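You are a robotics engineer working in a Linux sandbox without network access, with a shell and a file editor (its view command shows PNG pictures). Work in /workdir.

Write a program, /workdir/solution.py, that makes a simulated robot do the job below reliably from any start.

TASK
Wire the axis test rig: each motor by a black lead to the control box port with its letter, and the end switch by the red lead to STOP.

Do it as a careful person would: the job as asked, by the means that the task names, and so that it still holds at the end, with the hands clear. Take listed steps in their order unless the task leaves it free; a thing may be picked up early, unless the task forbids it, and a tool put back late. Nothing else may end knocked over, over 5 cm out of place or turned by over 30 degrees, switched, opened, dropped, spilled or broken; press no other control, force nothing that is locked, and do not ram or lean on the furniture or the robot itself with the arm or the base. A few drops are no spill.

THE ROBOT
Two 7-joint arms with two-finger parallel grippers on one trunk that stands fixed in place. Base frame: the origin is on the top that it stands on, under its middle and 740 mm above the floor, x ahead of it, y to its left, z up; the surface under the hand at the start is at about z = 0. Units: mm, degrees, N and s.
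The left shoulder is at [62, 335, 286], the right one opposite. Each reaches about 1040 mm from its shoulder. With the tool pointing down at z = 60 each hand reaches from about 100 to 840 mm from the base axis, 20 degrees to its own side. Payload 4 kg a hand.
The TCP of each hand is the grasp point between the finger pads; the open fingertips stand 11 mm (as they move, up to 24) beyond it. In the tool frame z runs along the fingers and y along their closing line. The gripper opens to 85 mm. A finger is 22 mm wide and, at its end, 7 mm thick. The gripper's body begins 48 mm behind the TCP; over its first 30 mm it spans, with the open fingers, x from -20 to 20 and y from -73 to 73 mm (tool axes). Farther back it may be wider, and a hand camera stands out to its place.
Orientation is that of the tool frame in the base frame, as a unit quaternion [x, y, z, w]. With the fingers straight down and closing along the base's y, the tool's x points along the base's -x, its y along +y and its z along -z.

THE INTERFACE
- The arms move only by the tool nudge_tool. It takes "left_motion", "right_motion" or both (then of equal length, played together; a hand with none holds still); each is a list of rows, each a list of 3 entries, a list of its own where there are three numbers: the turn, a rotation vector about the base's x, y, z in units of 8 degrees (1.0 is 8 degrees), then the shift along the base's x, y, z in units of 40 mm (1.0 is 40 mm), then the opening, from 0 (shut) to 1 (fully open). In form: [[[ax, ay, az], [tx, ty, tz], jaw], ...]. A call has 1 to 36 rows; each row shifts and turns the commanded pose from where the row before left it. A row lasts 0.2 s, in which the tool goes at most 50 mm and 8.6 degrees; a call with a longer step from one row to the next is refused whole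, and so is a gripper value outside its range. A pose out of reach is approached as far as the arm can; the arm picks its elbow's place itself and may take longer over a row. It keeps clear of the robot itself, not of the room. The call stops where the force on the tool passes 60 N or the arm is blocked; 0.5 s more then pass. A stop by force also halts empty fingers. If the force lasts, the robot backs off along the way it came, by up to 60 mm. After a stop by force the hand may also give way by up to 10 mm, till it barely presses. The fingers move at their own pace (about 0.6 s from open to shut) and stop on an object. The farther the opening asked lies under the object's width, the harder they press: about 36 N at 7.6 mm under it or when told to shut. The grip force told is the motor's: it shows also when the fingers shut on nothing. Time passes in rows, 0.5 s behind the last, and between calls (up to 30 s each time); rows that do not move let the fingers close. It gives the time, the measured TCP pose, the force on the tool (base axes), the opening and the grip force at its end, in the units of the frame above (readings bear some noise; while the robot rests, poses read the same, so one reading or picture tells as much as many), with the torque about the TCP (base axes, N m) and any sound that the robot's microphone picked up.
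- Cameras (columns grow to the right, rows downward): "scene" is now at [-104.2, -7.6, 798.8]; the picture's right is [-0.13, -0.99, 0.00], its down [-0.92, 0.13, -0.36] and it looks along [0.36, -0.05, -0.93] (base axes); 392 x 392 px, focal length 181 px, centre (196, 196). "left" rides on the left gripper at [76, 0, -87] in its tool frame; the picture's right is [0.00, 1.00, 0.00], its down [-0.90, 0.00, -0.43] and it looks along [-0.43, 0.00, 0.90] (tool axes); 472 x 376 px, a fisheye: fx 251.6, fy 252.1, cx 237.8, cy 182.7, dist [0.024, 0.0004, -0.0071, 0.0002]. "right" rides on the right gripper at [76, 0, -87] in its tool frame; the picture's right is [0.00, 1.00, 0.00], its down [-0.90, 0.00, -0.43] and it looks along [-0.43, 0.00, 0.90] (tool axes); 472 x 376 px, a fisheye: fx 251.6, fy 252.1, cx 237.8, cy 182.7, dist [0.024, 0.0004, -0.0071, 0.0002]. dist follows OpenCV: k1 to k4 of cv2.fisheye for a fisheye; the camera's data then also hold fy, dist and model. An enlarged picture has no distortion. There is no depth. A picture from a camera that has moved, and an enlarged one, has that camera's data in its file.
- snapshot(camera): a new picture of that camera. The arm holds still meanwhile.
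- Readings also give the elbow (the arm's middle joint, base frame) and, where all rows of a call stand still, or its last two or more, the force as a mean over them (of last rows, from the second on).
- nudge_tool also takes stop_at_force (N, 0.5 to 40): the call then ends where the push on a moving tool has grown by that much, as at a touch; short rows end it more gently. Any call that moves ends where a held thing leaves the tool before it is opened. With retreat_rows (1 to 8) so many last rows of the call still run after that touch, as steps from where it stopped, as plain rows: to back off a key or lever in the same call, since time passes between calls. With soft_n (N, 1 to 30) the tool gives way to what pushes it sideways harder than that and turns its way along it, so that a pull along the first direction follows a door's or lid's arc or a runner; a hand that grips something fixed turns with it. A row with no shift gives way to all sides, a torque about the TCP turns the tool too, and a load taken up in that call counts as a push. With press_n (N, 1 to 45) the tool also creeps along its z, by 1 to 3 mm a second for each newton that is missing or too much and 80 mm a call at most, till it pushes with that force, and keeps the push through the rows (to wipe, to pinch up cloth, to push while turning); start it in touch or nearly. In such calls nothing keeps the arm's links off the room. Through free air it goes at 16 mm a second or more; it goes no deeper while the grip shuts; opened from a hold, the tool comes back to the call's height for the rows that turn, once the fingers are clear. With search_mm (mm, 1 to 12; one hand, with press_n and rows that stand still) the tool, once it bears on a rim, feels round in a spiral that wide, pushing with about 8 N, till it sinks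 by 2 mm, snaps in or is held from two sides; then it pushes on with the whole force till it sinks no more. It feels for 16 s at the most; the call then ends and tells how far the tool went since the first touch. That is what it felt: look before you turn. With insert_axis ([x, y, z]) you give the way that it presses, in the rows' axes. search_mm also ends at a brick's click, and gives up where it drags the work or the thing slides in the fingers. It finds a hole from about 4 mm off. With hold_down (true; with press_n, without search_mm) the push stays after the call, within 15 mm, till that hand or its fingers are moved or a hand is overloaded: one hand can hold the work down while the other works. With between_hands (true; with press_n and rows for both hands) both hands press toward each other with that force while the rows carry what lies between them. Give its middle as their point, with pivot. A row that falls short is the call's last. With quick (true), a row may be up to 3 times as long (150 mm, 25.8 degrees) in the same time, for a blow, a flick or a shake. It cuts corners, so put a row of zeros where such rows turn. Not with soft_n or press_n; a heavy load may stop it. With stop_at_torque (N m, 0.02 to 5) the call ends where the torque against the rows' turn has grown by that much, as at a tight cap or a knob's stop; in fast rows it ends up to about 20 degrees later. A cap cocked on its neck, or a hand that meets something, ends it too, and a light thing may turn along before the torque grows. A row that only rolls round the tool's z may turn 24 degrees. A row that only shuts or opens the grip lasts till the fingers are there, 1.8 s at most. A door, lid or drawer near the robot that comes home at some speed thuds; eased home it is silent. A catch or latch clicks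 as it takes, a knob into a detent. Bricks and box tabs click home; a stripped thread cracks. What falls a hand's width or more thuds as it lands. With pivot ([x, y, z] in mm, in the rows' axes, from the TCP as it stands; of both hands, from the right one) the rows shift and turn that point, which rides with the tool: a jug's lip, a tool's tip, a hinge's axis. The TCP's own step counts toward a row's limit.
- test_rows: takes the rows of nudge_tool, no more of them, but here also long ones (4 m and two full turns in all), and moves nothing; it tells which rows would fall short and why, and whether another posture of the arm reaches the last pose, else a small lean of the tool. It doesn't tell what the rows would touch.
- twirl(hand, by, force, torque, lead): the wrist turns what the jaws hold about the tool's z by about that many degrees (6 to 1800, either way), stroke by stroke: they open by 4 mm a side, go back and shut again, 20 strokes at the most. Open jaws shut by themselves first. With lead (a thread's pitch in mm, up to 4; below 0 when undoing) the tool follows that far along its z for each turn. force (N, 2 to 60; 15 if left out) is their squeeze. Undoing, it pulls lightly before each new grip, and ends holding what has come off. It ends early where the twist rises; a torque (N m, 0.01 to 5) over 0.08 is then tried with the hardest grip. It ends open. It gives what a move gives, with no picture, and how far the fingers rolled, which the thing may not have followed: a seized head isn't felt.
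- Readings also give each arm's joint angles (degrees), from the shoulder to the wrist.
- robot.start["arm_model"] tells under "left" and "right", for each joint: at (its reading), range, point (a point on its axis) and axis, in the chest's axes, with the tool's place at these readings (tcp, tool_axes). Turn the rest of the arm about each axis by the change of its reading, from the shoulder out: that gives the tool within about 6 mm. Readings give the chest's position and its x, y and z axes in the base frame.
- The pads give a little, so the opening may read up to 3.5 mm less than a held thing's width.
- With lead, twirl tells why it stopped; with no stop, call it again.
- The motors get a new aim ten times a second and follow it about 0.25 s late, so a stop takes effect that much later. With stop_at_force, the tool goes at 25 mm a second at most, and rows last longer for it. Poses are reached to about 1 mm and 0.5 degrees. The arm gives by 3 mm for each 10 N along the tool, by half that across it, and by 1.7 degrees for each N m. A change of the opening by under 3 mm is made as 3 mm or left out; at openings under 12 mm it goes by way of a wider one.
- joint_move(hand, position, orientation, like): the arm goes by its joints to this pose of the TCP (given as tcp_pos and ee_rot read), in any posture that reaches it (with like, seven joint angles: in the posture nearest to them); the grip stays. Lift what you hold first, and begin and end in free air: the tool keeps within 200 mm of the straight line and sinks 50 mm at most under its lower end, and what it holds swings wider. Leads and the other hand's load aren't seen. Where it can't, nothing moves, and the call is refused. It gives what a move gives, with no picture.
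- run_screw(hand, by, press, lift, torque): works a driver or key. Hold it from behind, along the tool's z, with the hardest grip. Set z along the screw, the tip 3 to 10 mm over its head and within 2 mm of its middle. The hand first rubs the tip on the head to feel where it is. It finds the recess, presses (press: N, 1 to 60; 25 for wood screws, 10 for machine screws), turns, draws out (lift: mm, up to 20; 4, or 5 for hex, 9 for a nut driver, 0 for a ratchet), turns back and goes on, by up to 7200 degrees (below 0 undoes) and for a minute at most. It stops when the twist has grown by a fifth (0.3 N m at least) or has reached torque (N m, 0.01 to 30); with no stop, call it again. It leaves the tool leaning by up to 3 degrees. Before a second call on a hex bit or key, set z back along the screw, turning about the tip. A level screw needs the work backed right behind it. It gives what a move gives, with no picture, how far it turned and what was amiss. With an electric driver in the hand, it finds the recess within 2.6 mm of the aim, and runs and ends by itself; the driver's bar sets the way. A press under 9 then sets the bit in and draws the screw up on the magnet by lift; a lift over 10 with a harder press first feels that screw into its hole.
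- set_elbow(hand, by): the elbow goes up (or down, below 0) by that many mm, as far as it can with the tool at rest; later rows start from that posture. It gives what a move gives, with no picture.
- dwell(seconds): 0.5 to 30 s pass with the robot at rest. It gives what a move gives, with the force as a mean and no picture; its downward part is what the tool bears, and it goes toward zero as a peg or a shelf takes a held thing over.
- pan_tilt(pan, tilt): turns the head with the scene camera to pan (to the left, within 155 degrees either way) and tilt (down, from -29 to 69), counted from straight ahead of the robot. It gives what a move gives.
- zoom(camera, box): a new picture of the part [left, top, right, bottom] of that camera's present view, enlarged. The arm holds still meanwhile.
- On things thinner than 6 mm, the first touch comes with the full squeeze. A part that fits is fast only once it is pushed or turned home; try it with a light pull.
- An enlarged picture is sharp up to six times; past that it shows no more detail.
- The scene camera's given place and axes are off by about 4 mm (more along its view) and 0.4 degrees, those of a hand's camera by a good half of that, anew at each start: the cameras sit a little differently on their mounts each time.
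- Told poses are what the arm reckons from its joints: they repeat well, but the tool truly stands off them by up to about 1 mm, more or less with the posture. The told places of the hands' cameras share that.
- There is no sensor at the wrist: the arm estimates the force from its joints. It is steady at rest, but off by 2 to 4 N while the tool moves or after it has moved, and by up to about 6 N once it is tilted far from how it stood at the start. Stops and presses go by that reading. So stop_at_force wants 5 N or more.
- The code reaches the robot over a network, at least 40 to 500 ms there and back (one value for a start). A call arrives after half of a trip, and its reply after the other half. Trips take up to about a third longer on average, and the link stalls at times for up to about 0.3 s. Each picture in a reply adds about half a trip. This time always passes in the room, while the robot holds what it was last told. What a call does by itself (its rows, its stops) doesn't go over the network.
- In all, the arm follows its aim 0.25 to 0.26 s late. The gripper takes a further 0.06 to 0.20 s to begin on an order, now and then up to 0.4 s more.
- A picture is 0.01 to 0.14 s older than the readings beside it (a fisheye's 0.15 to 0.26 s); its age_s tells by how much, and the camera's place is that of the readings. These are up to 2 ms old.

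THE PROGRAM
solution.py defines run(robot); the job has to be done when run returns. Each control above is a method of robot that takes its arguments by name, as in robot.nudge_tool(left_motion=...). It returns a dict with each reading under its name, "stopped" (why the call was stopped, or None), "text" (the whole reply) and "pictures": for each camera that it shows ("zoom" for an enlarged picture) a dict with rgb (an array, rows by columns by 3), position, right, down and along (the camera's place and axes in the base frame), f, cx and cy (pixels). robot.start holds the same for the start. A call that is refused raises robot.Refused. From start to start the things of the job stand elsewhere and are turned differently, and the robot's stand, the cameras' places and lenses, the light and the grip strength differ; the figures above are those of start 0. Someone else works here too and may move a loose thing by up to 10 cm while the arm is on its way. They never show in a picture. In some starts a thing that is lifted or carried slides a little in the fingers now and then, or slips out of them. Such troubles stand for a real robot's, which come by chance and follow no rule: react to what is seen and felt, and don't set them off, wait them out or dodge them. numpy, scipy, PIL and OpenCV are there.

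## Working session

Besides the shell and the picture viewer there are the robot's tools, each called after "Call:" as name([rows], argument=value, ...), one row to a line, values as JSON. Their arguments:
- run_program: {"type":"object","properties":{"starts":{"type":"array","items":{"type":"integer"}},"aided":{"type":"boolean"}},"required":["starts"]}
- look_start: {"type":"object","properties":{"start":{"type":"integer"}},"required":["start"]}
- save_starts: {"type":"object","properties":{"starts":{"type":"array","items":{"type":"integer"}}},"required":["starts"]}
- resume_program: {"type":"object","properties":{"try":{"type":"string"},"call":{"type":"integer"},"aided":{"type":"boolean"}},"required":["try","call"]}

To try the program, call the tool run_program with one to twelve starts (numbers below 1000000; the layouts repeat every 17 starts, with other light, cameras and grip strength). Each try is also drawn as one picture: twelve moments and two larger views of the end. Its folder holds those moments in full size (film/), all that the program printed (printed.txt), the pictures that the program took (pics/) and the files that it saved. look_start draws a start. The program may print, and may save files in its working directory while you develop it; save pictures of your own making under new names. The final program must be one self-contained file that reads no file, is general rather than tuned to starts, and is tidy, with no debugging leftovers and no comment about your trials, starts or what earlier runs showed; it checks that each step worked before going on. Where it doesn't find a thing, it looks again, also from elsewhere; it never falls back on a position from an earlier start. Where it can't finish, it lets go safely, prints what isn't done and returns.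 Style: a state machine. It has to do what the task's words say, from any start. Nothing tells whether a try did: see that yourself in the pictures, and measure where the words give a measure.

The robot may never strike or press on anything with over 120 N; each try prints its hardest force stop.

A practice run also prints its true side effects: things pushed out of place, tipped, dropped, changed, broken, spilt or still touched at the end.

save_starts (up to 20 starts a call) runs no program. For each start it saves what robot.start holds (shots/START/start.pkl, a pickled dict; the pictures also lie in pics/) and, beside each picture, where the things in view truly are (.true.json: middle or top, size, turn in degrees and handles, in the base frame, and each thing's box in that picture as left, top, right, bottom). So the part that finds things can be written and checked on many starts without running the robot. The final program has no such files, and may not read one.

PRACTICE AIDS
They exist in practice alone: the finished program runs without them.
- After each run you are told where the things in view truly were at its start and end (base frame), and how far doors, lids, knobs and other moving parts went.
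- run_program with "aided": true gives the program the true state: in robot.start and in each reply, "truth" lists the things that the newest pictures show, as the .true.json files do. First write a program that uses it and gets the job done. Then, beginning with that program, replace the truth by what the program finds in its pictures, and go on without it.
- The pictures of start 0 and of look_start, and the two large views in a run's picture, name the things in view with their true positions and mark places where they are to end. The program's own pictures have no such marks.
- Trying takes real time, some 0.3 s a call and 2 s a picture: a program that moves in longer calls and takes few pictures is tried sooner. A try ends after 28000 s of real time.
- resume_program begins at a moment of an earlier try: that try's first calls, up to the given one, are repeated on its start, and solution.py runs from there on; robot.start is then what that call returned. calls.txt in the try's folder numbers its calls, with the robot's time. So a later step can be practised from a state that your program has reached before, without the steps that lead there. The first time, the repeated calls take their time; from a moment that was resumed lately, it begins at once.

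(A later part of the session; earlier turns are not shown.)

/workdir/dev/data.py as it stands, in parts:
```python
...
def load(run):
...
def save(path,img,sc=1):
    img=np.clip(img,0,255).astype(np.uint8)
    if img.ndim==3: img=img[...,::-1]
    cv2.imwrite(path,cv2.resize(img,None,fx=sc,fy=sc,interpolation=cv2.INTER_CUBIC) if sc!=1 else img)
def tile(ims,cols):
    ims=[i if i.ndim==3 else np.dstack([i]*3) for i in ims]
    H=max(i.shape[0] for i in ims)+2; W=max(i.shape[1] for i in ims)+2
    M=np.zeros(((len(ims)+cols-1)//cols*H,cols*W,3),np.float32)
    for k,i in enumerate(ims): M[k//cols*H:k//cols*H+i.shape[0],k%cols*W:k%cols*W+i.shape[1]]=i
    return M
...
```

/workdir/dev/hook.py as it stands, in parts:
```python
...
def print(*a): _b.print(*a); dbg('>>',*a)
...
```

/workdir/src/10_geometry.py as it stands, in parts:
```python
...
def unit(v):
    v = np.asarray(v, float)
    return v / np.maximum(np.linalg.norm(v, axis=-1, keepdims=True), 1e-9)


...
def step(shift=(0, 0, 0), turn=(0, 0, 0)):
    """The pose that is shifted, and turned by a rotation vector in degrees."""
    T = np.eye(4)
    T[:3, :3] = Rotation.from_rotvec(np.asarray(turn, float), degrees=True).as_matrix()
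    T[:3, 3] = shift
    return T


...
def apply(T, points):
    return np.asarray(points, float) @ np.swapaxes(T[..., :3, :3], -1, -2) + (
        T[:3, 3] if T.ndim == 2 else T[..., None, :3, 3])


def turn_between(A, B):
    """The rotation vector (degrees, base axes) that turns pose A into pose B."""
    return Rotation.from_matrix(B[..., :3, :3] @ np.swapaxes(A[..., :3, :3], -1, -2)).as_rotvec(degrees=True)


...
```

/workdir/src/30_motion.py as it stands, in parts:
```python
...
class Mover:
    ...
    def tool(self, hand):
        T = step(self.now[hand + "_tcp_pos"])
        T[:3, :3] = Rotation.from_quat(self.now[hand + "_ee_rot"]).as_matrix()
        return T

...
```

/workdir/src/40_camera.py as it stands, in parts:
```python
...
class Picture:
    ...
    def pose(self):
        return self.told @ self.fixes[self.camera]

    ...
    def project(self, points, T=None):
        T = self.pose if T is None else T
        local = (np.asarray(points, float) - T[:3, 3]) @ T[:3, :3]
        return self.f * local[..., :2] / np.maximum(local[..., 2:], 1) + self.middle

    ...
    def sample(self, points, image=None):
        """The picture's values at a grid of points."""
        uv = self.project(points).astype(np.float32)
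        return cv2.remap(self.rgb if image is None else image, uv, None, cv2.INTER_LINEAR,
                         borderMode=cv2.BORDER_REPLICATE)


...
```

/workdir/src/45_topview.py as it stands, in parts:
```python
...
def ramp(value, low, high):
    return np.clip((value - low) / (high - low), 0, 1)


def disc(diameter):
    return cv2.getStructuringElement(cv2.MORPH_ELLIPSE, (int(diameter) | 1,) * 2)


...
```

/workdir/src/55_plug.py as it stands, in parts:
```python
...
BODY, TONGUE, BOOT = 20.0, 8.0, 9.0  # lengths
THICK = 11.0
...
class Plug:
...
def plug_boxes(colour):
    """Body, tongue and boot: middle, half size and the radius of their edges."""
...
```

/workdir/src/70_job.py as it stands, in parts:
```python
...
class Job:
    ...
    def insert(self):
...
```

```bash
cd /workdir; cat src/70_job.py; cat dev/hook.py dev/dv.sh dev/mont.py dev/data.py
```

```text
# ---------------------------------------------------------------- the job

MOST_SETBACKS = 25
PUSHES = (15, 25, 35, 45)  # N, tried in turn until a plug snaps home


class Job:
    """The state machine: each state is a method that returns the next one."""

    def __init__(self, robot):
        self.robot = robot
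        self.mover = Mover(robot)
        self.eyes = Eyes(robot, self.mover)
        self.rig = self.table = self.planner = None
        self.pairs = []  # ports with the sockets that they are to be wired to
        self.target = self.anchor = None  # the socket to fill, and where the lead's other end is seated
        self.pick = self.grip = None
        self.landing = None  # where the far plug of the lead in work was laid
        self.shunned = []  # places where picking went wrong
        self.setbacks = 0

    def run(self):
        state = self.find_rig
        while state:
            dbg("STATE", state.__name__)
            try:
                state = state()
            except (Setback, self.robot.Refused) as why:
                print(f"{state.__name__}: {why}")
                self.setbacks += 1
                state = self.recover if self.setbacks <= MOST_SETBACKS + 2 else None
        undone = sum(not socket.filled for pair in self.pairs for socket in pair)
        print("All leads are wired." if self.pairs and not undone else
              f"Not done: {undone} plugs are not in their sockets." if self.pairs else
              "Not done: the rig and its letters could not be made out.")

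    # -- looking

    def overview(self):
        for hand in HANDS:
            self.mover.park(hand)
        return [self.eyes.take("scene", tile, 240) for tile in TILES]

    def look_from(self, hand, target, radius, distance, yaw, lean):
        """A hand's picture of a place, from as near to that direction as the arm can get; or None."""
        changes = np.array(list(itertools.product((0, 50), (0, -25, 25), (0, -15, 15), (0, -15, 15))))
        poses = np.array([view_pose(target, *(change + [distance, yaw, lean, 0])) for change in changes])
        try:
            self.mover.go_to_one(hand, poses[:, None], -np.abs(changes) @ (1 / np.array([200, 100, 50, 60])))
        except Setback:
            return None
        return self.eyes.take(hand, target, radius)

    def closer_overview(self):
        """Pictures of the table by the hands, which see behind what hides things from the head."""
        pictures = []
        for hand, spots in (("left", TILES[1:3] + TILES[5:]), ("right", TILES[:1] + TILES[3:5])):
            for spot in spots:
                spot = spot * [1, 0.7, 1] + [60, 0, 0]
                pictures.append(self.look_from(hand, spot, 260, 400, 0, 15))
            self.mover.park(hand)
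        return [picture for picture in pictures if picture]

    def find_rig(self):
        """Finds the rig, measures its sockets from all round and reads the letters."""
        for look in (self.overview, self.closer_overview):
            T, red_port = find_box(TopView(look(), TABLE_MIDDLE + PORTS[0, 2] * UP, TABLE_HALF, 2))
            if T is not None:
                break
        else:
            raise Setback("the control box is not to be seen")
        rig = Rig(T, red_port)
        self.mover.things = [rig.body]
        middle = apply(T, (0, 0, 55))
        pictures = [self.eyes.take("scene", middle, 170)]
        for hand in HANDS:
            for yaw, lean in ((90, 20), (0, -5), (270, 20), (180, 0)):
                pictures.append(self.look_from(hand, middle, 150, 230, yaw + 10 * self.setbacks, lean))
            self.mover.park(hand)
        pictures = [picture for picture in pictures if picture]
        if not (rig.calibrate(pictures, self.eyes.fixes, 18) and rig.find_parts(pictures)
                and rig.calibrate(pictures, self.eyes.fixes, 4)):
            raise Setback("the rig's sockets are not all to be seen")
        self.pairs = rig.pairs(pictures)
        if not self.pairs:
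            raise Setback("the letters are not legible")
        self.rig = rig
        dbg("RIG", rig.pose[:3, 3], [(a.spot, b.spot) for a, b in self.pairs], self.eyes.fixes)
        return self.survey

    def survey(self):
        """Looks over the table and chooses the next socket."""
        pictures = self.overview()
        self.rig.track(pictures)
        self.mover.things = [self.rig.body]
        self.table = Table(pictures, self.rig, self.mover)
        open_pairs = [pair for pair in self.pairs if not all(socket.filled for socket in pair)]
        if not open_pairs:
            return None
        pair = max(open_pairs, key=lambda pair: any(socket.filled for socket in pair))
        self.target, other = sorted(pair, key=lambda socket: socket.filled)
        self.anchor = apply(self.rig.at(other), (BODY + BOOT + 10) * UP) if other.filled else None
        socket = self.rig.at(self.target)
        drops = [(0, None)] if other.filled else self.table.drops(socket)
        self.planner = Planner(self.mover, socket, self.anchor, drops)
        dbg("TARGET", self.target.spot, drops)
        return self.choose

    def candidates(self):
        """The loose plugs that would do for the target."""
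        colour = self.target.colour
        plugs = self.table.plugs(colour)
        dbg("PLUGS", [(p.middle[:2].round().tolist(), round(float(p.score), 2)) for p in plugs])
        loose = sum(not socket.filled and socket.colour == colour for pair in self.pairs for socket in pair)
        plugs = plugs[:loose + len(self.shunned)]
        if self.anchor is None:
            return plugs
        plugs = [plug for plug in plugs if norm(plug.middle - self.anchor) < 330]
        return sorted(plugs, key=lambda plug: norm(plug.middle - self.landing))[:1]

    def choose(self):
        """Chooses a plug, a hand and a grasp."""
        plugs = self.candidates()
        for by_front in (True, False):
            picks = [self.planner.pick(hand, set_down(plug, plug.middle + UP), by_front, 1.3)
                     for plug in plugs for hand in HANDS]
            picks = [pick for pick in picks if pick]
            if picks:
                self.pick = max(picks, key=lambda pick: (
                    pick.worth + 4 * pick.plug.score - self.table.crowding(pick.plug)
                    - sum(norm(pick.plug.middle - place) < 15 for place in self.shunned)))
                dbg("PICK", self.pick.hand, self.pick.plug.middle, self.pick.worth, by_front)
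                return self.measure
        raise Setback(f"no {self.target.colour} plug is to be had")

    # -- picking

    def measure(self):
        """Looks at the chosen plug from two sides and puts the hand over it."""
        mover, hand, plug = self.mover, self.pick.hand, self.pick.plug
        self.shunned.append(plug.middle)
        over = pick_path(self.pick.grasp, self.anchor)[0]
        mover.reach(hand, over, self.pick.posture)
        pictures = [self.eyes.take(hand, plug.middle, 55)]
        shifts = np.array([100 * heading(a) + rise * UP for a in range(0, 360, 30) for rise in (20, 60)])
        sides = np.array([blend(over, moved(over, shift), 3) for shift in shifts])
        _, ease = mover.trace(hand, np.repeat(mover.joints(hand), len(sides), 0), sides)
        sight = unit((sides[:, -1] @ CAMERA_IN_TOOL)[:, :3, 3] - plug.middle)
        worth = np.minimum(ease, 0.4) + sight[:, 2] - 2 * sight @ unit(pictures[0].eye - plug.middle)
        worth += np.abs(shifts @ over[:3, 1]) / 500 - np.maximum(shifts @ over[:3, 0], 0) / 100
        mover.follow(hand, sides[np.argmax(worth + 9 * (ease > 0))])
        pictures.append(self.eyes.take(hand, plug.middle, 55))
        mover.follow(hand, [over])
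        spotted = [spot_plug(picture, plug) for picture in pictures]
        if None in spotted:
            raise Setback("the plug is not where it was seen")
        plug = measure_plug(pictures, spotted)
        dbg("FIT lying", plug.score, plug.pose[:3].T); show(pictures, plug)
        if plug.score < 0.55:
            raise Setback("the plug's outline is unclear")
        self.pick = (self.pick.by_front and self.planner.pick(hand, plug, True, 1.3)
                     or self.planner.pick(hand, plug, False, 1.3))
        if not self.pick:
            raise Setback("the plug lies awkwardly for this hand")
        return self.pick_up

    def pick_up(self):
        mover, hand, plug = self.mover, self.pick.hand, self.pick.plug
        path = pick_path(self.pick.grasp, self.anchor)
        mover.reach(hand, path[0], self.pick.posture)
        if not mover.in_reach(hand, route(path)):
            raise Setback("the arm can't get down to the plug")
        pictures = [self.eyes.take(hand, plug.middle, 40)]
        fresh = fit_plug(pictures, plug.colour, plug.pose, (0.5, 3, 3, 1, 1, 1), 5)
        dbg("FIT again", fresh.score, fresh.middle - plug.middle); show(pictures, fresh)
        if fresh.score < 0.5:
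            raise Setback("the plug has been moved")
        grasp = moved(self.pick.grasp, (fresh.middle - plug.middle) * [1, 1, 0])
        grip = lying_grip(hand, fresh, grasp)
        mover.set_jaw(hand, WIDE[plug.colour] + 12)
        mover.follow(hand, [grasp @ step((0, 0, -18))], speed=25)
        if not mover.feel(hand, grasp, 10) and norm((mover.tool(hand) - grasp)[:3, 3]) > 2.5:
            raise Setback("the fingers came down on something")
        mover.set_jaw(hand, 0)
        grip.roll = 90 * (mover.width(hand) < (WIDE[plug.colour] + THICK) / 2 + 0.3)
        if abs(mover.width(hand) - grip.width - 0.3) > 1.5:
            raise Setback(f"the fingers closed to {mover.width(hand)} mm, not on the plug alone")
        self.grip = grip
        self.shunned.pop()
        mover.follow(hand, path[2:], speed=25)
        self.check_grip()
        return self.present if self.pick.by_front else self.lay_down

    def check_grip(self):
        if abs(self.mover.width(self.grip.hand) - self.grip.width) > 2.5:
            self.grip = None
            raise Setback("the plug slipped out of the fingers")

    def lay_down(self):
        """Lays the held plug on a free part of the table."""
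        mover, hand = self.mover, self.grip.hand
        options = self.table.lay_corners(self.grip, mover.aim[hand], self.anchor)
        paths = np.array([sketch(corners, (12, 2, 3, 1)) for _, corners in options])
        _, ease = mover.trace(hand, np.repeat(mover.joints(hand), len(paths), 0), paths)
        worth = ease + [worth for worth, _ in options] + cord_worth(paths, self.grip.frame, self.anchor)
        for k in np.argsort(-worth + 99 * (ease <= 0))[:min(5, np.sum(ease > 0))]:
            corners = options[k][1]
            if mover.in_reach(hand, route(corners)):
                mover.follow(hand, route(corners[:-1]), speed=30)
                mover.feel(hand, corners[-1], 8)
                self.landing = (corners[-1] @ self.grip.frame)[:3, 3]
                self.let_go(hand)
                return self.survey
        raise Setback("there is no place to lay the plug")

    def let_go(self, hand):
        """Opens the fingers a little and draws them straight back."""
        self.grip = None
        self.mover.set_jaw(hand, max(self.mover.width(hand), 28))
        self.mover.follow(hand, [self.mover.aim[hand] @ step((0, 0, -60))], speed=20)

    # -- handing over

    def present(self):
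        """Holds the plug out and brings the other hand behind it."""
        mover, giver, taker = self.mover, self.grip.hand, OTHER[self.grip.hand]
        for _, _, way, posture in self.planner.meetings(self.grip, mover.joints(giver), mover.aim[giver][None]):
            if mover.in_reach(giver, way):
                mover.follow(giver, way, speed=30)
                self.check_grip()
                mover.set_jaw(taker, 38)
                mover.reach(taker, way[-1] @ self.grip.frame @ TAKEN @ BACKED, posture)
                return self.hand_over
        raise Setback("the hands can't meet")

    def see_held(self, cameras, doubt):
        """Measures how the plug sits in the fingers, as the first camera has it."""
        self.check_grip()
        grip = self.grip
        self.mover.rest()
        tool = self.mover.tool(grip.hand)
        pictures = [self.eyes.take(camera, apply(tool @ grip.plug, (0, 0, -6)), 35) for camera in cameras]
        spread = np.array([doubt, 1, doubt, 1.5, 3 * doubt, 1.5])[[1, 0, 2, 4, 3, 5] if grip.roll else range(6)]
        fit = fit_plug(pictures, grip.colour, tool @ grip.plug, spread, 5)
        change = inv(grip.plug) @ inv(tool) @ fit.pose
        dbg("FIT held", cameras, fit.score, change[:3, 3], turn_between(np.eye(4), change)); show(pictures, fit)
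        if fit.score > 0.5:
            grip.frame = inv(tool) @ fit.pose @ step(turn=(0, 0, -grip.roll))
        return fit.score > 0.5

    def hand_over(self):
        mover, grip = self.mover, self.grip
        giver, taker = grip.hand, OTHER[grip.hand]
        if not self.see_held((taker, giver), 4):
            raise Setback("the plug is not to be made out in the fingers")
        covered = -apply(inv(grip.frame), [(-11, 0, FINGERTIP), (-11, 0, FINGERTIP - 16)])[:, 2].min()
        if covered > 11 or grip.frame[0, 2] < 0.9:
            raise Setback("the plug has slid too far in the fingers")
        held = mover.tool(giver) @ grip.frame
        closing = mover.tool(giver)[:3, 1]
        behind = max(covered, 4) + 2.5 + FINGERTIP
        take = pose(held[:3, 3], held[:3, 2], np.cross(closing, held[:3, 2])) @ step((0, 0, -behind))
        mover.follow(taker, [take @ BACKED, take @ step((0, 0, -15))], speed=20)
        if not mover.feel(taker, take, 10):
            raise Setback("the hands touched")
        mover.set_jaw(taker, 0)
        if abs(mover.width(taker) - mover.width(giver)) > 1.5:
            raise Setback(f"the fingers closed to {mover.width(taker)} mm, not on the plug alone")
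        upright = pose((behind + TONGUE) * UP, -UP, heading(0))
        self.grip = Grip(taker, grip.colour, inv(take) @ held, grip.roll, upright)
        mover.set_jaw(giver, 34)
        mover.follow(giver, [mover.aim[giver] @ step((20, 0, -40))], speed=20)
        if not self.see_held((taker, giver), 2):
            raise Setback("the plug is not to be made out in the fingers")
        mover.follow(giver, [mover.aim[giver] @ step((0, 0, -40))])
        mover.park(giver)
        return self.carry

    # -- plugging in

    def carry(self):
        mover, hand = self.mover, self.grip.hand
        for way in self.planner.carries(hand, mover.aim[hand], self.grip.plug)[:6]:
            if mover.in_reach(hand, np.concatenate([way, moved(way[-1:], -HOVER * UP)])):
                mover.follow(hand, way, speed=25)
                if self.anchor is None:
                    self.landing = way[np.argmin(np.abs(way[:, 2, 3] - TOUCH)), :3, 3] * [1, 1, 0]
                return self.aim_plug
        raise Setback("the arm can't take the plug to the socket")

    def aim_plug(self):
        """Lines the plug up with the slot, as the hand's own camera sees both."""
        hand = self.grip.hand
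        if not self.see_held((hand,), 0.7):
            raise Setback("the plug is not to be made out in the fingers")
        socket = self.rig.at(self.target)
        picture = self.eyes.take(hand, socket[:3, 3], 40)
        pixel = find_slot(picture, socket, self.target.colour, 6)
        show([picture])
        if pixel is not None:
            ray = picture.ray(pixel)
            found = picture.eye + ray * (socket[2, 3] - picture.eye[2]) / ray[2]
            dbg("SLOT", found - socket[:3, 3])
            socket[:3, 3] = found
        hover = min(hover_poses(socket, self.grip.plug), key=lambda T: norm(turn_between(T, self.mover.aim[hand])))
        self.seat = moved(hover, -HOVER * UP)
        return self.insert

    def insert(self):
        mover, hand = self.mover, self.grip.hand
        for search in ({}, {"search_mm": 4}):
            start = moved(self.seat, (TONGUE + 4) * UP)
            mover.follow(hand, [start], speed=10)
            mover.settle(hand, start)
            mover.rest()
            idle = mover.force(hand)[2]
            mover.feel(hand, self.seat, 6)
            snapped = False
            for push in PUSHES[3 * bool(search):]:
                mover.send(hand, [[[0, 0, 0], [0, 0, 0], 0]] * 10, press_n=push, insert_axis=[0, 0, -1], **search)
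                snapped = "snap" in mover.now["text"]
                height = mover.tool(hand)[2, 3] - self.seat[2, 3]
                dbg("PUSH", push, height, snapped)
                if snapped or height < 1:
                    break
            for _ in range(4):
                load = mover.force(hand)[2] - idle
                if load > 5:
                    mover.send(hand, [[[0, 0, 0], [0, 0, 0.3 * load / 40], 0]])
            if height < 3:
                return self.release
        raise Setback("the plug did not go in")

    def release(self):
        hand = self.grip.hand
        self.target.filled = True
        self.let_go(hand)
        picture = self.eyes.take(hand, self.rig.at(self.target)[:3, 3] + 10 * UP, 50)
        show([picture])
        self.mover.back_off(hand)
        self.shunned.clear()
        return self.survey

    def recover(self):
        """Gets the hands free after a setback."""
        raise SystemExit


def run(robot):
    Job(robot).run()

# ======== development hook (not part of the final program)
import builtins as _b
_dbg=open('debug.txt','w',buffering=1)
def dbg(*a): _b.print(*a,file=_dbg)
def print(*a): _b.print(*a); dbg('>>',*a)
import pickle as _pickle, time as _time, traceback as _tb
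class _Rec:
    def __init__(s, robot):
        s._r=robot; s.Refused=robot.Refused; s.start=robot.start; s.log=[]; s.n=0; s.truth=robot.start.get('truth')
    def __getattr__(s, name):
        def call(**k):
            s.n+=1; t0=_time.process_time()
            try: r=getattr(s._r,name)(**k)
            except s.Refused as e:
                s.log.append((name,k,str(e))); dbg(f'  #{s.n} {name} REFUSED {e}'); raise
            s.log.append((name,k,r)); s.truth=r.get('truth',s.truth)
            h='left' if 'left_motion' in k or k.get('hand')=='left' else 'right'
            if name=='test_rows': dbg(f'  #{s.n} test {h} {r["text"][:170]}')
            elif 'time' in r:
                ex=[l[:150] for l in r['text'].split('\n') if not l.startswith(('left_','right_','chest','head','time')) and 'allow a turn' not in l]
                o={a:b for a,b in k.items() if a in('press_n','search_mm','stop_at_force')}
                dbg(f"  #{s.n} {name[:5]} {h[0]} {o or ''} t{r['time']} p{r[h+'_tcp_pos']} F{r[h+'_force']} w{r[h+'_gripper_width']} q{[round(x) for x in r[h+'_joint angles']]} {ex or ''}")
            else: dbg(f"  #{s.n} {name} {k.get('camera')}")
            return r
        return call
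_shown=[]
def show(pictures,plug=None):
    for p in pictures:
        im=np.clip(p.rgb,0,255).astype(np.uint8).copy()
        if plug is not None:
            try:
                for u in p.project(outline(p,plug.pose,plug.colour)[0]): cv2.circle(im,tuple(np.round(u*16).astype(int)),22,(0,255,0),-1,cv2.LINE_AA,4)
            except Exception: pass
        im=cv2.resize(im,(280,280),interpolation=cv2.INTER_AREA)
        cv2.putText(im,f'{_REC[0].n} {p.camera[0]} '+(f'{plug.score:.2f}' if plug else ''),(2,14),0,.5,(255,255,0),1)
        cv2.imwrite(f'v{len(_shown):03d}.jpg',im[...,::-1]); _shown.append(1)
_REC=[None]
_run=run
def run(robot):
    np.set_printoptions(precision=1,suppress=True,linewidth=200)
    rec=_Rec(robot); t0=_time.process_time(); _REC[0]=rec
    try: _run(rec)
    except BaseException: print(_tb.format_exc())
    finally:
        _pickle.dump((robot.start,rec.log),open('log.pkl','wb'))
        print('cpu',round(_time.process_time()-t0,1),'calls',rec.n)
#!/bin/bash
# dv.sh run [first] [last] : montage of debug views
cd /workdir; f=(runs/$1/v*.jpg); a=${2:-0}; n=${3:-42}; python dev/mont.py dev/a.png 7 1 "${f[@]:$a:$n}"
import sys, cv2, numpy as np
out=sys.argv[1]; cols=int(sys.argv[2]); sc=float(sys.argv[3]); fs=sys.argv[4:]
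ims=[cv2.imread(f) for f in fs]
ims=[cv2.resize(i,None,fx=sc,fy=sc,interpolation=cv2.INTER_CUBIC if sc>=1 else cv2.INTER_AREA) for i in ims]
H=max(i.shape[0] for i in ims); W=max(i.shape[1] for i in ims)
R=(len(ims)+cols-1)//cols
M=np.zeros((R*H,cols*W,3),np.uint8)
for k,(i,f) in enumerate(zip(ims,fs)):
    if f[-3:]=='png': cv2.putText(i,f.split('/')[-1][:-4],(3,14),0,0.5,(0,255,255),1)
    M[k//cols*H:k//cols*H+i.shape[0],k%cols*W:k%cols*W+i.shape[1]]=i
cv2.imwrite(out,M)
import pickle, glob, time, sys
exec(''.join(open(f).read() for f in sorted(glob.glob('/workdir/src/*.py'))))
np.set_printoptions(precision=2,suppress=True,linewidth=200)
class FakeMover(Mover):
    def __init__(s, now): s.now=now
def load(run):
    start,log=pickle.load(open(f'/workdir/runs/{run}/log.pkl','rb'))
    fixes={c:np.eye(4) for c in('scene','left','right')}
    pics=[]; now=start
    for n,(name,k,r) in enumerate(log,1):
        if isinstance(r,str): continue
        if 'left_tcp_pos' in r: now=r
        if name=='zoom':
            p=Picture(k['camera'],r['pictures']['zoom'],fixes); m=FakeMover(now)
            for h in HANDS: p.fingers+=finger_boxes(m.tool(h),m.width(h))
            p.n=n; p.truth=r.get('truth'); p.m=m; p.box=k['box']
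            pics.append(p)
    return start,pics,fixes
def save(path,img,sc=1):
    img=np.clip(img,0,255).astype(np.uint8)
    if img.ndim==3: img=img[...,::-1]
    cv2.imwrite(path,cv2.resize(img,None,fx=sc,fy=sc,interpolation=cv2.INTER_CUBIC) if sc!=1 else img)
def tile(ims,cols):
    ims=[i if i.ndim==3 else np.dstack([i]*3) for i in ims]
    H=max(i.shape[0] for i in ims)+2; W=max(i.shape[1] for i in ims)+2
    M=np.zeros(((len(ims)+cols-1)//cols*H,cols*W,3),np.float32)
    for k,i in enumerate(ims): M[k//cols*H:k//cols*H+i.shape[0],k%cols*W:k%cols*W+i.shape[1]]=i
    return M
def overlay(p,plug,sc=1):
    im=np.clip(p.rgb,0,255).astype(np.uint8).copy()
    pts,n=outline(p,plug.pose,plug.colour)
    for u in p.project(pts): cv2.circle(im,tuple(np.round(u*16).astype(int)),20,(0,255,0),-1,cv2.LINE_AA,4)
    a=p.project(apply(plug.pose,[[0,0,-29],[0,0,8]]))
    for u in a: cv2.circle(im,tuple(np.round(u*16).astype(int)),40,(0,120,255),-1,cv2.LINE_AA,4)
    c=p.project(plug.middle); r=int(p.f*26/norm(plug.middle-p.eye))
    im=cv2.resize(cv2.getRectSubPix(im,(2*r,2*r),tuple(map(float,c))),(int(200*sc),)*2,interpolation=cv2.INTER_AREA)
    cv2.putText(im,f'{p.n} {plug.score:.2f}',(2,12),0,.45,(255,255,0),1)
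    return im
```

```bash
cd /workdir; ls runs/014_start4 runs/014_start4/pics | head -80; python dev/mont.py dev/a.png 7 1 runs/014_start4/v*.jpg runs/014_start7/v*.jpg; grep -v '^  #' runs/014_start4/debug.txt | cut -c1-260
```

```text
runs/014_start4:
calls.txt
debug.txt
film
film.png
log.pkl
pics
printed.txt
solution.py
v000.jpg
v001.jpg
v002.jpg
v003.jpg
v004.jpg
v005.jpg
v006.jpg
v007.jpg
v008.jpg

runs/014_start4/pics:
000_left.json
000_left.png
000_right.json
000_right.png
000_scene.json
000_scene.png
006_zoom.json
006_zoom.png
007_zoom.json
007_zoom.png
008_zoom.json
008_zoom.png
009_zoom.json
009_zoom.png
010_zoom.json
010_zoom.png
011_zoom.json
011_zoom.png
012_zoom.json
012_zoom.png
018_zoom.json
018_zoom.png
024_zoom.json
024_zoom.png
030_zoom.json
030_zoom.png
035_zoom.json
035_zoom.png
043_zoom.json
043_zoom.png
048_zoom.json
048_zoom.png
053_zoom.json
053_zoom.png
059_zoom.json
059_zoom.png
064_zoom.json
064_zoom.png
065_zoom.json
065_zoom.png
066_zoom.json
066_zoom.png
067_zoom.json
067_zoom.png
069_zoom.json
069_zoom.png
070_zoom.json
070_zoom.png
076_zoom.json
076_zoom.png
079_zoom.json
079_zoom.png
086_zoom.json
086_zoom.png
101_zoom.json
101_zoom.png
102_zoom.json
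102_zoom.png
110_zoom.json
110_zoom.png
STATE find_rig
RIG [179.9   6.    0.4] [(array([30., 67., 56.]), array([ 36. , -18.9,  67.8])), (array([-30.,  67.,  56.]), array([-107.9,  -19.1,   67.9])), (array([90., 67., 56.]), array([-35.9, -29. ,  50. ])), (array([-90.,  67.,  56.]), array([108.1, -18.9,  67.8]))] {'
       [-0. ,  1. ,  0. ,  0.7],
       [-0. , -0. ,  1. ,  2. ],
       [ 0. ,  0. ,  0. ,  1. ]]), 'right': array([[ 1. , -0. , -0. , -1.1],
       [ 0. ,  1. ,  0. , -0. ],
       [ 0. , -0. ,  1. ,  2.6],
       [ 0. ,  0. ,  0. ,  1. ]]), 'left': array([[ 1. ,  0. ,  0. ,  1.4],
       [-0. ,  1. ,  0. ,  2. ],
       [-0. , -0. ,  1. , -1.1],
       [ 0. ,  0. ,  0. ,  1. ]])}
STATE survey
TARGET [30. 67. 56.] [(np.float64(0.0), array([ 429.8, -104.5,    0. ])), (np.float64(-0.05213826003623678), array([445.1, -36.8,   0. ])), (np.float64(-0.08654750437598613), array([ 392.2, -163. ,    0. ])), (np.float64(-0.19904523811589103), array([392.9, -8
STATE choose
PLUGS [([78.0, -214.0], 1.0), ([454.0, 241.0], 0.98), ([552.0, 218.0], 0.97), ([86.0, -252.0], 0.95), ([415.0, 241.0], 0.91), ([512.0, 223.0], 0.85)]
PICK left [551.5 218.5   5.5] 0.9337420914699426 True
STATE measure
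FIT lying 0.8666666666666667 [[  0.   -0.1   1. ]
 [  1.   -0.1  -0. ]
 [  0.1   1.    0.1]
 [551.7 226.3   7.7]]
STATE pick_up
FIT again 0.9113924050632911 [-0.1 -0.  -0. ]
STATE present
STATE hand_over
FIT held ('right', 'left') 0.5714285714285714 [-1.4  0.1 -2.4] [ 0.4 -3.9 -0.3]
FIT held ('right', 'left') 0.5882352941176471 [-0.1 -1.1  1.6] [-0.2 -3.7 -0.2]
STATE carry
STATE aim_plug
FIT held ('right',) 0.6060606060606061 [0.4 0.3 0.2] [ 0.3 -0.7 -0. ]
SLOT [-0.1  0.3  0. ]
STATE insert
PUSH 15 3.4746084974613325 False
PUSH 25 -0.7253915025386561 True
STATE release
>> release: the right arm did not arrive (out of reach)
STATE recover
>> Traceback (most recent call last):
  File "solution.py", line 1575, in run
    try: _run(rec)
         ~~~~^^^^^
  File "solution.py", line 1532, in run
    Job(robot).run()
    ~~~~~~~~~~~~~~^^
  File "solution.py", line 1209, in run
    state = state()
  File "solution.py", line 1528, in recover
    raise SystemExit
SystemExit

>> cpu 9.1 calls 109
```

View /workdir/dev/a.png

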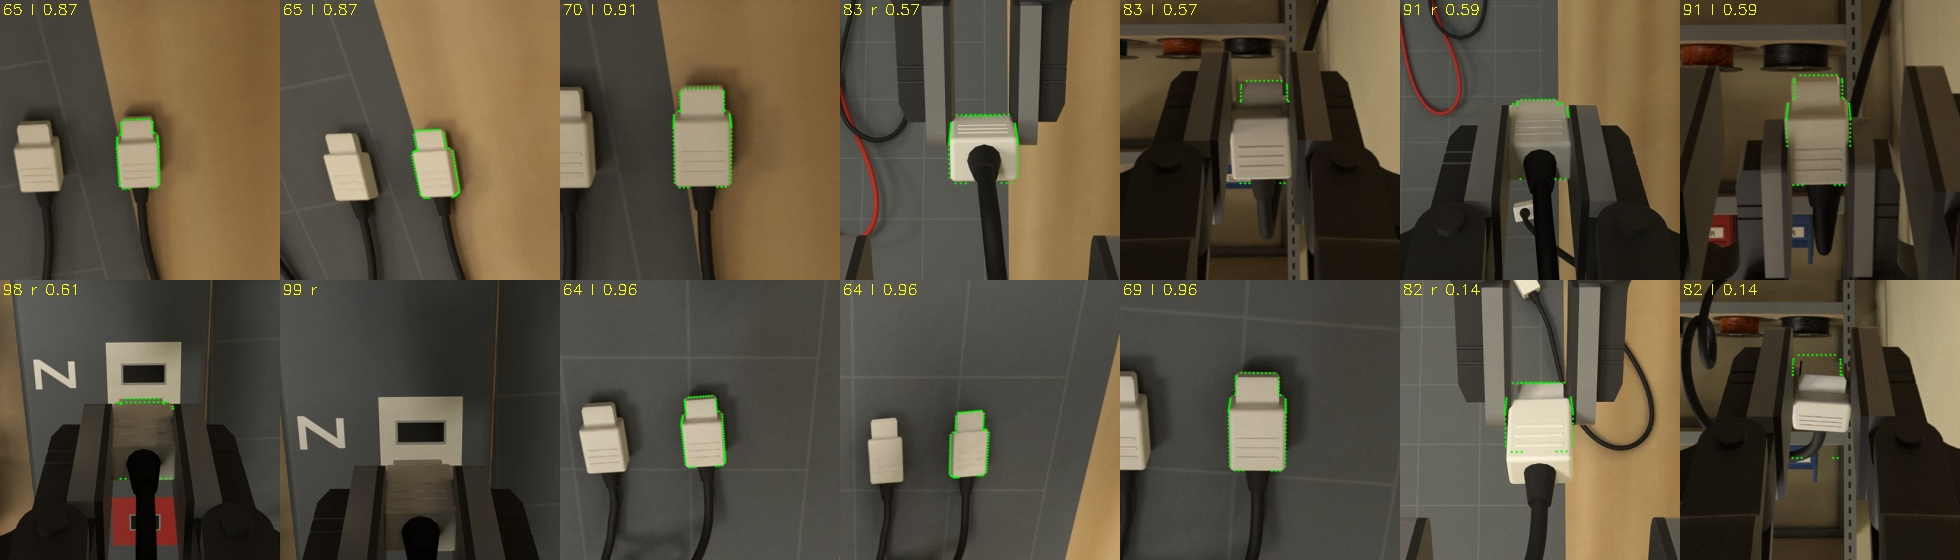

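```bash
cd /workdir; cat > dev/t5.py <<'E'
exec(open('/workdir/dev/data.py').read())
ims=[]
for run in ('014_start4','014_start7'):
    start,pics,fixes=load(run)
    for p in pics:
        if p.n>=82:
            print(run,p.n,p.camera,p.rgb.shape,round(p.f),[t for t in p.truth if t['name'].startswith('rig lead') and t.get('middle',[0,0,0])[2]>60][:1] if p.truth else None)
            ims.append(cv2.resize(np.sqrt(p.rgb/255)*255,(480,480),interpolation=cv2.INTER_CUBIC))
save('dev/a.png',tile(ims[:8],4))
E
python dev/t5.py 2>&1 | cut -c1-420
```

```text
014_start4 82 right (472, 472, 3) 1238 []
014_start4 83 left (472, 472, 3) 854 []
014_start4 90 right (472, 472, 3) 840 []
014_start4 91 left (472, 472, 3) 1182 []
014_start4 98 right (472, 472, 3) 858 []
014_start4 99 right (472, 472, 3) 959 []
014_start7 82 left (472, 472, 3) 840 []
```

View /workdir/dev/a.png

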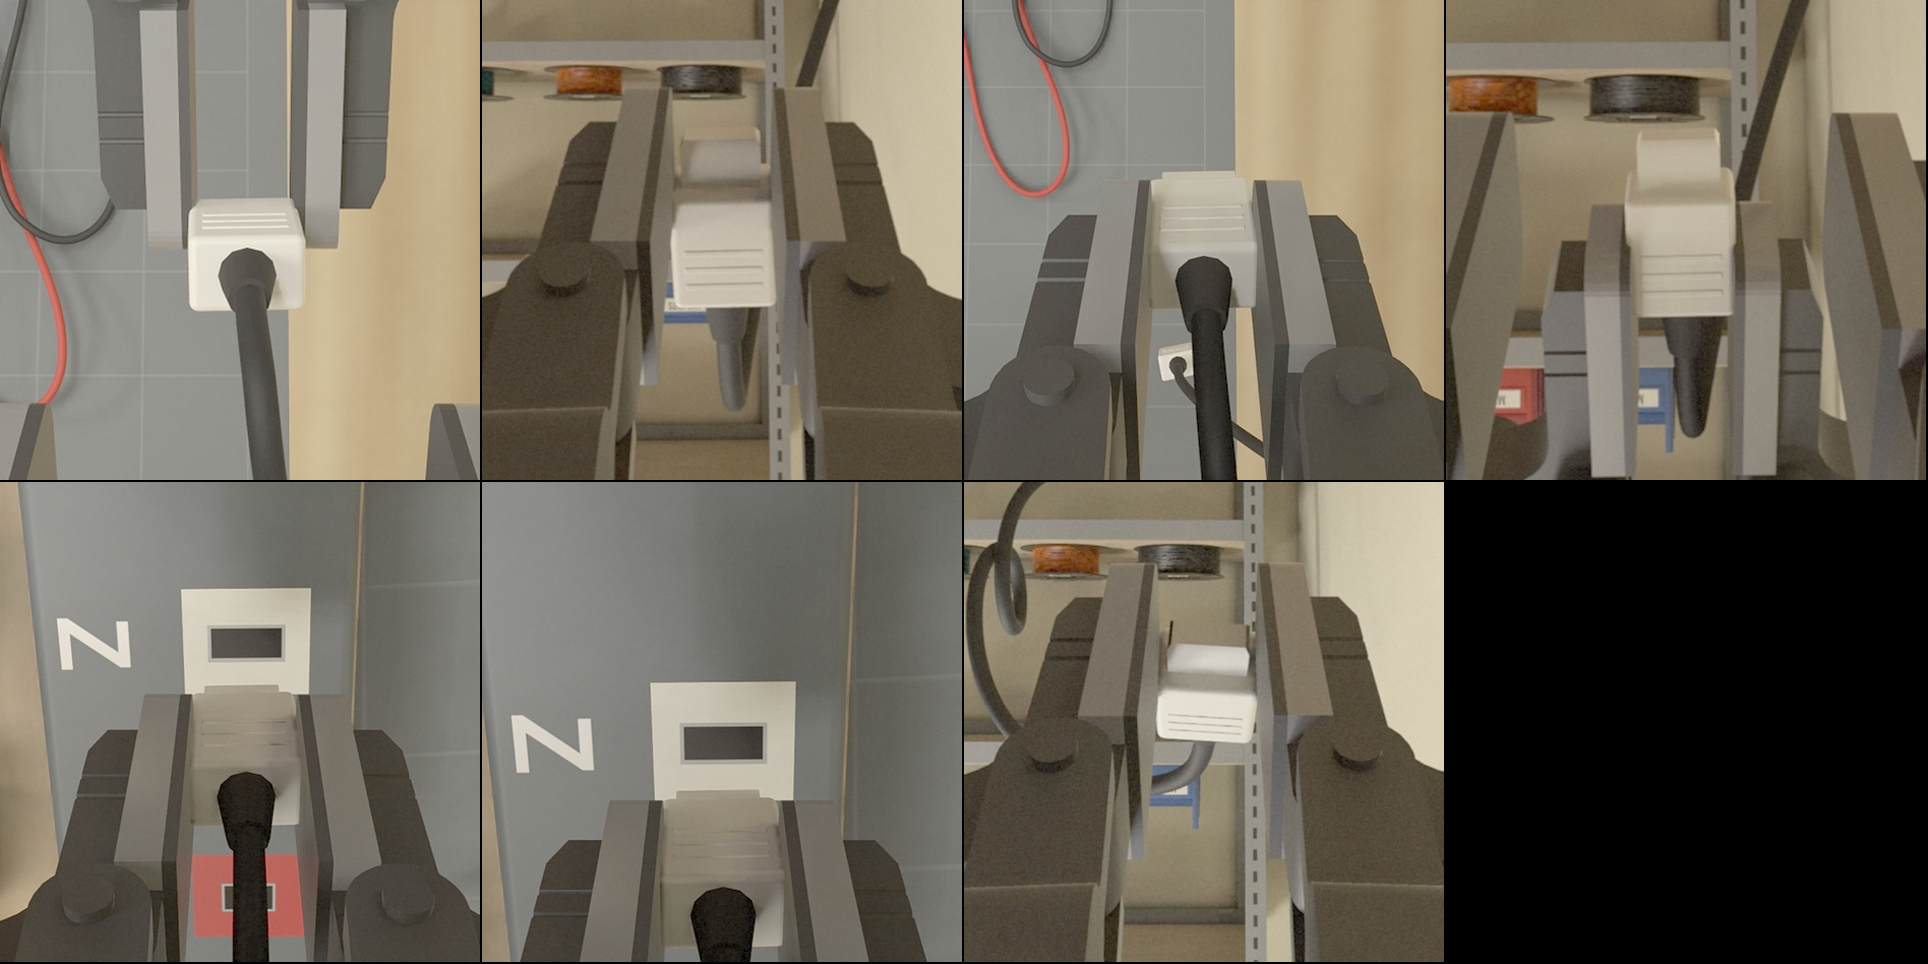

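```bash
cd /workdir; cat > dev/fit2.py <<'E'
def plug_lines(colour):
    """Points along a plug's edges and ribs: place, direction, way out, the edge's radius and a weight."""
    lines = []
    for middle, half, radius in plug_boxes(colour)[:2]:
        for axis, corner in itertools.product(range(3), itertools.product((-1, 1), repeat=2)):
            along, out = np.eye(3)[axis], np.insert(corner, axis, 0)
            if middle[2] > 0 and out[2] < 0:
                continue
            for share in np.linspace(-1, 1, int(half[axis] / 2) + 2):
                lines.append([*middle + out * (half - radius) + share * along * (half - 1.8), *along, *out, radius, 1])
    for side, z, y in itertools.product((-1, 1), RIBS, (-3.5, 0, 3.5)):
        lines.append([side * THICK / 2, y, z, 0, 1, 0, side, 0, 0, 0, 0.7])
    for x, y, _ in map(heading, range(0, 360, 30)):
        lines.append([BOOT_R * x, BOOT_R * y, -BODY, -y, x, 0, x, y, -1, 0, 1.5])
    return np.split(np.array(lines), [3, 6, 9, 10], 1)

RIBS = (-12, -14.5, -17)
BOOT_R = 3.4

def edge_map(picture, distance):
    """How clearly an edge runs through each pixel, whatever its contrast: the xx, xy and yy parts."""
    mm = picture.f / distance
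    logs = cv2.GaussianBlur(np.log(picture.rgb + 15), (0, 0), 0.22 * mm)
    dy, dx = np.gradient(logs * mm, axis=(0, 1))
    edges = np.stack([(dx * dx).mean(-1), (dx * dy).mean(-1), (dy * dy).mean(-1)], -1)
    edges /= cv2.dilate(edges[..., 0] + edges[..., 2], disc(2.4 * mm))[..., None] + 0.06 ** 2
    return (cv2.GaussianBlur(edges, (0, 0), 0.25 * mm) + cv2.GaussianBlur(edges, (0, 0), 0.8 * mm)).astype(np.float32)

def likeness(picture, edges, colour, lines, poses, detail=False):
    spots, along, out, radius, weight = lines
    eye = apply(inv(poses), picture.eye[None])
    normal = unit(np.cross(along, spots - eye))
    points = spots + radius * normal * np.clip((normal * out).sum(-1, keepdims=True), -1, 1)
    skin = spots + (radius + 0.15) * out
    hidden = np.any([hidden_by(step(m), h - r / 4 - (r == 0) * np.array([.9, .9, 0]), eye, skin) for m, h, r in plug_boxes(colour)], axis=0)
    world = apply(poses, points)
    way = unit(picture.project(apply(poses, points + along)) - picture.project(world))
    xx, xy, yy = np.moveaxis(picture.sample(world, edges), -1, 0)
    u, v = way[..., 0], way[..., 1]
    across = xx * v * v - 2 * xy * u * v + yy * u * u
    found = 1.3 * across - 0.3 * (xx + yy)
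    w = weight[:, 0] * ~hidden * norm(np.cross(along, unit(spots - eye)), axis=-1)
    if detail: return world[0][~hidden[0]], found[0][~hidden[0]]
    edge = ((found - 0.15) * w).sum(1) / (0.5 * w.sum(1) + 0.25 * weight.sum())
    body = np.array([[x, y, z] for x in (-3, 3) for y in (-5, 5) for z in (-2, -8, -13, -18)] + [[0, y, z] for y in (-3, 3) for z in (3, 6)])
    boot = np.array([[0, y, z] for y in (-1, 1) for z in (-26, -28)])
    light = np.log(picture.sample(apply(poses, np.r_[body, boot]))[..., 0] + 8)
    contrast = ramp(light[:, :len(body)] - np.median(light[:, len(body):], axis=1, keepdims=True), 0.1, 0.6).mean(1)
    return 0.75 * edge + 0.4 * contrast

def fit2(pictures, colour, guess, spread, seed=0):
    lines = plug_lines(colour)
    maps = [edge_map(p, norm(p.eye - guess[:3, 3])) for p in pictures]
    spread = np.r_[spread, [1.5] * 3 * (len(pictures) - 1)]
    def poses(scaled):
        change = scaled.T * spread
        T = np.tile(np.eye(4), (len(change), 1, 1))
        T[:, :3, :3] = Rotation.from_rotvec(change[:, 3:6], degrees=True).as_matrix()
        T[:, :3, 3] = change[:, :3]
        each = np.repeat((guess @ T)[None], len(pictures), 0)
        each[1:, :, :3, 3] += np.swapaxes(change[:, 6:].reshape(len(change), -1, 3), 0, 1)
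        return each
    def scores(scaled):
        return np.array([likeness(p, e, colour, lines, T) for p, e, T in zip(pictures, maps, poses(scaled))])
    best = optimize.differential_evolution(lambda s: 0.03 * (s ** 2).sum(0) - scores(s).mean(0), [(-1, 1)] * len(spread), popsize=240 // len(spread),
        maxiter=70, tol=0.005, vectorized=True, updating="deferred", polish=False, seed=seed, x0=np.zeros(len(spread)), recombination=0.9, strategy="currenttobest1bin", mutation=(0.4, 0.9))
    each = poses(best.x[:, None])[:, 0]
    plug = Plug(colour, each[0], scores(best.x[:, None]).mean())
    plug.detail = (best.nit, scores(best.x[:, None]).ravel(), [likeness(p, e, colour, lines, T[None], True) for p, e, T in zip(pictures, maps, each)])
    return plug

def hidden_by(T, half, eye, points):
    origin = (eye - T[:3, 3]) @ T[:3, :3]
    ray = (np.asarray(points) - eye) @ T[:3, :3]
    ray = np.where(np.abs(ray) < 1e-9, 1e-9, ray)
    a, b = (-half - origin) / ray, (half - origin) / ray
    lo, hi = np.minimum(a, b), np.maximum(a, b)
    enter, leave = np.maximum(np.maximum(lo[..., 0], lo[..., 1]), lo[..., 2]), np.minimum(np.minimum(hi[..., 0], hi[..., 1]), hi[..., 2])
    return (enter < leave) & (enter < 1) & (leave > 0)

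def draw(p, plug, k, size=330):
    im = (np.sqrt(np.clip(p.rgb, 0, 255) / 255) * 255).astype(np.uint8).copy()
    pts, f = plug.detail[2][k]
    for u, s in zip(p.project(pts), f): cv2.circle(im, tuple(np.round(u * 16).astype(int)), 20, (0, 255, 0) if s > 0.5 else (255, 0, 0), -1, cv2.LINE_AA, 4)
    c = p.project(plug.middle); r = int(p.f * 22 / norm(plug.middle - p.eye))
    im = cv2.resize(cv2.getRectSubPix(im, (2 * r, 2 * r), tuple(map(float, c))), (size,) * 2, interpolation=cv2.INTER_AREA)
    cv2.putText(im, f'{p.n} {plug.detail[1][k]:.2f}', (2, 14), 0, .5, (255, 255, 0), 1)
    return im
E
cat > dev/t6.py <<'E'
exec(open('/workdir/dev/data.py').read()); exec(open('/workdir/dev/fit2.py').read())
FIX={'014_start4':{'right':(-1.1,0,2.6),'left':(1.4,2,-1.1)},'014_start7':{}}
give=step((8,0,19.5))@inv(pose((0,0,-3),(-1,0,0),(0,0,1)))
give=inv(pose((0,0,-3),(-1,0,0),(0,0,1))@step((8,0,-19.5)))
ims=[]
for run,sets in (('014_start4',[((82,83),'left',give),((90,91),'right',step((0,0,32))),((98,),'right',step((0,0,32)))]),('014_start7',[((81,82),'left',give)])):
    start,pics,fixes=load(run)
    for c,v in FIX[run].items(): fixes[c]=step(v)
    for ns,h,fr in sets:
        ps=[p for p in pics if p.n in ns]
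        g=ps[0].m.tool(h)@fr
        for seed in range(3):
            t=time.time(); f=fit2(ps,'white',g,(8,2,8,4,45,4),seed); c=inv(g)@f.pose
            print(run,ns,f'{time.time()-t:.1f}s',f.detail[0],f.detail[1],c[:3,3],turn_between(np.eye(4),c))
        ims+=[draw(p,f,k,440) for k,p in enumerate(ps)]
save('dev/a.png',tile(ims,4))
E
python dev/t6.py
```

```text
014_start4 (82, 83) 1.0s 32 [0.7 0.6] [-1.89 -0.29 -1.35] [ 2.01 -6.94  0.42]
014_start4 (82, 83) 1.3s 48 [0.69 0.62] [-1.56 -0.26 -0.71] [ 1.85 -4.94  0.31]
014_start4 (82, 83) 1.0s 33 [0.7 0.6] [-1.82 -0.2  -1.48] [ 1.71 -6.65  0.21]
014_start4 (90, 91) 1.0s 34 [0.57 0.72] [ 1.17 -1.07  0.69] [ 0.64  0.09 -0.18]
014_start4 (90, 91) 1.1s 37 [0.57 0.72] [ 1.1  -1.19  0.55] [ 0.65 -0.31 -0.23]
014_start4 (90, 91) 1.0s 36 [0.59 0.7 ] [-0.13 -1.23  0.31] [ 0.54 -3.62 -0.42]
014_start4 (98,) 0.6s 37 [0.59] [ 2.44 -1.16 -2.74] [ 0.57 -4.46  2.78]
014_start4 (98,) 1.1s 70 [0.61] [ 5.36 -0.32  6.23] [ 0.05 23.46  0.07]
014_start4 (98,) 0.7s 44 [0.6] [ 2.51 -1.15 -2.81] [ 0.47 -4.4   2.93]
014_start7 (81, 82) 1.1s 38 [0.63 0.55] [ 0.32  1.32 -1.21] [-1.49 25.04 -0.23]
014_start7 (81, 82) 1.1s 37 [0.62 0.5 ] [ 0.32  0.56 -1.29] [ 1.45 24.19 -0.54]
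014_start7 (81, 82) 1.1s 39 [0.6  0.54] [ 0.18  1.13 -0.96] [-0.55 27.59  0.89]
```

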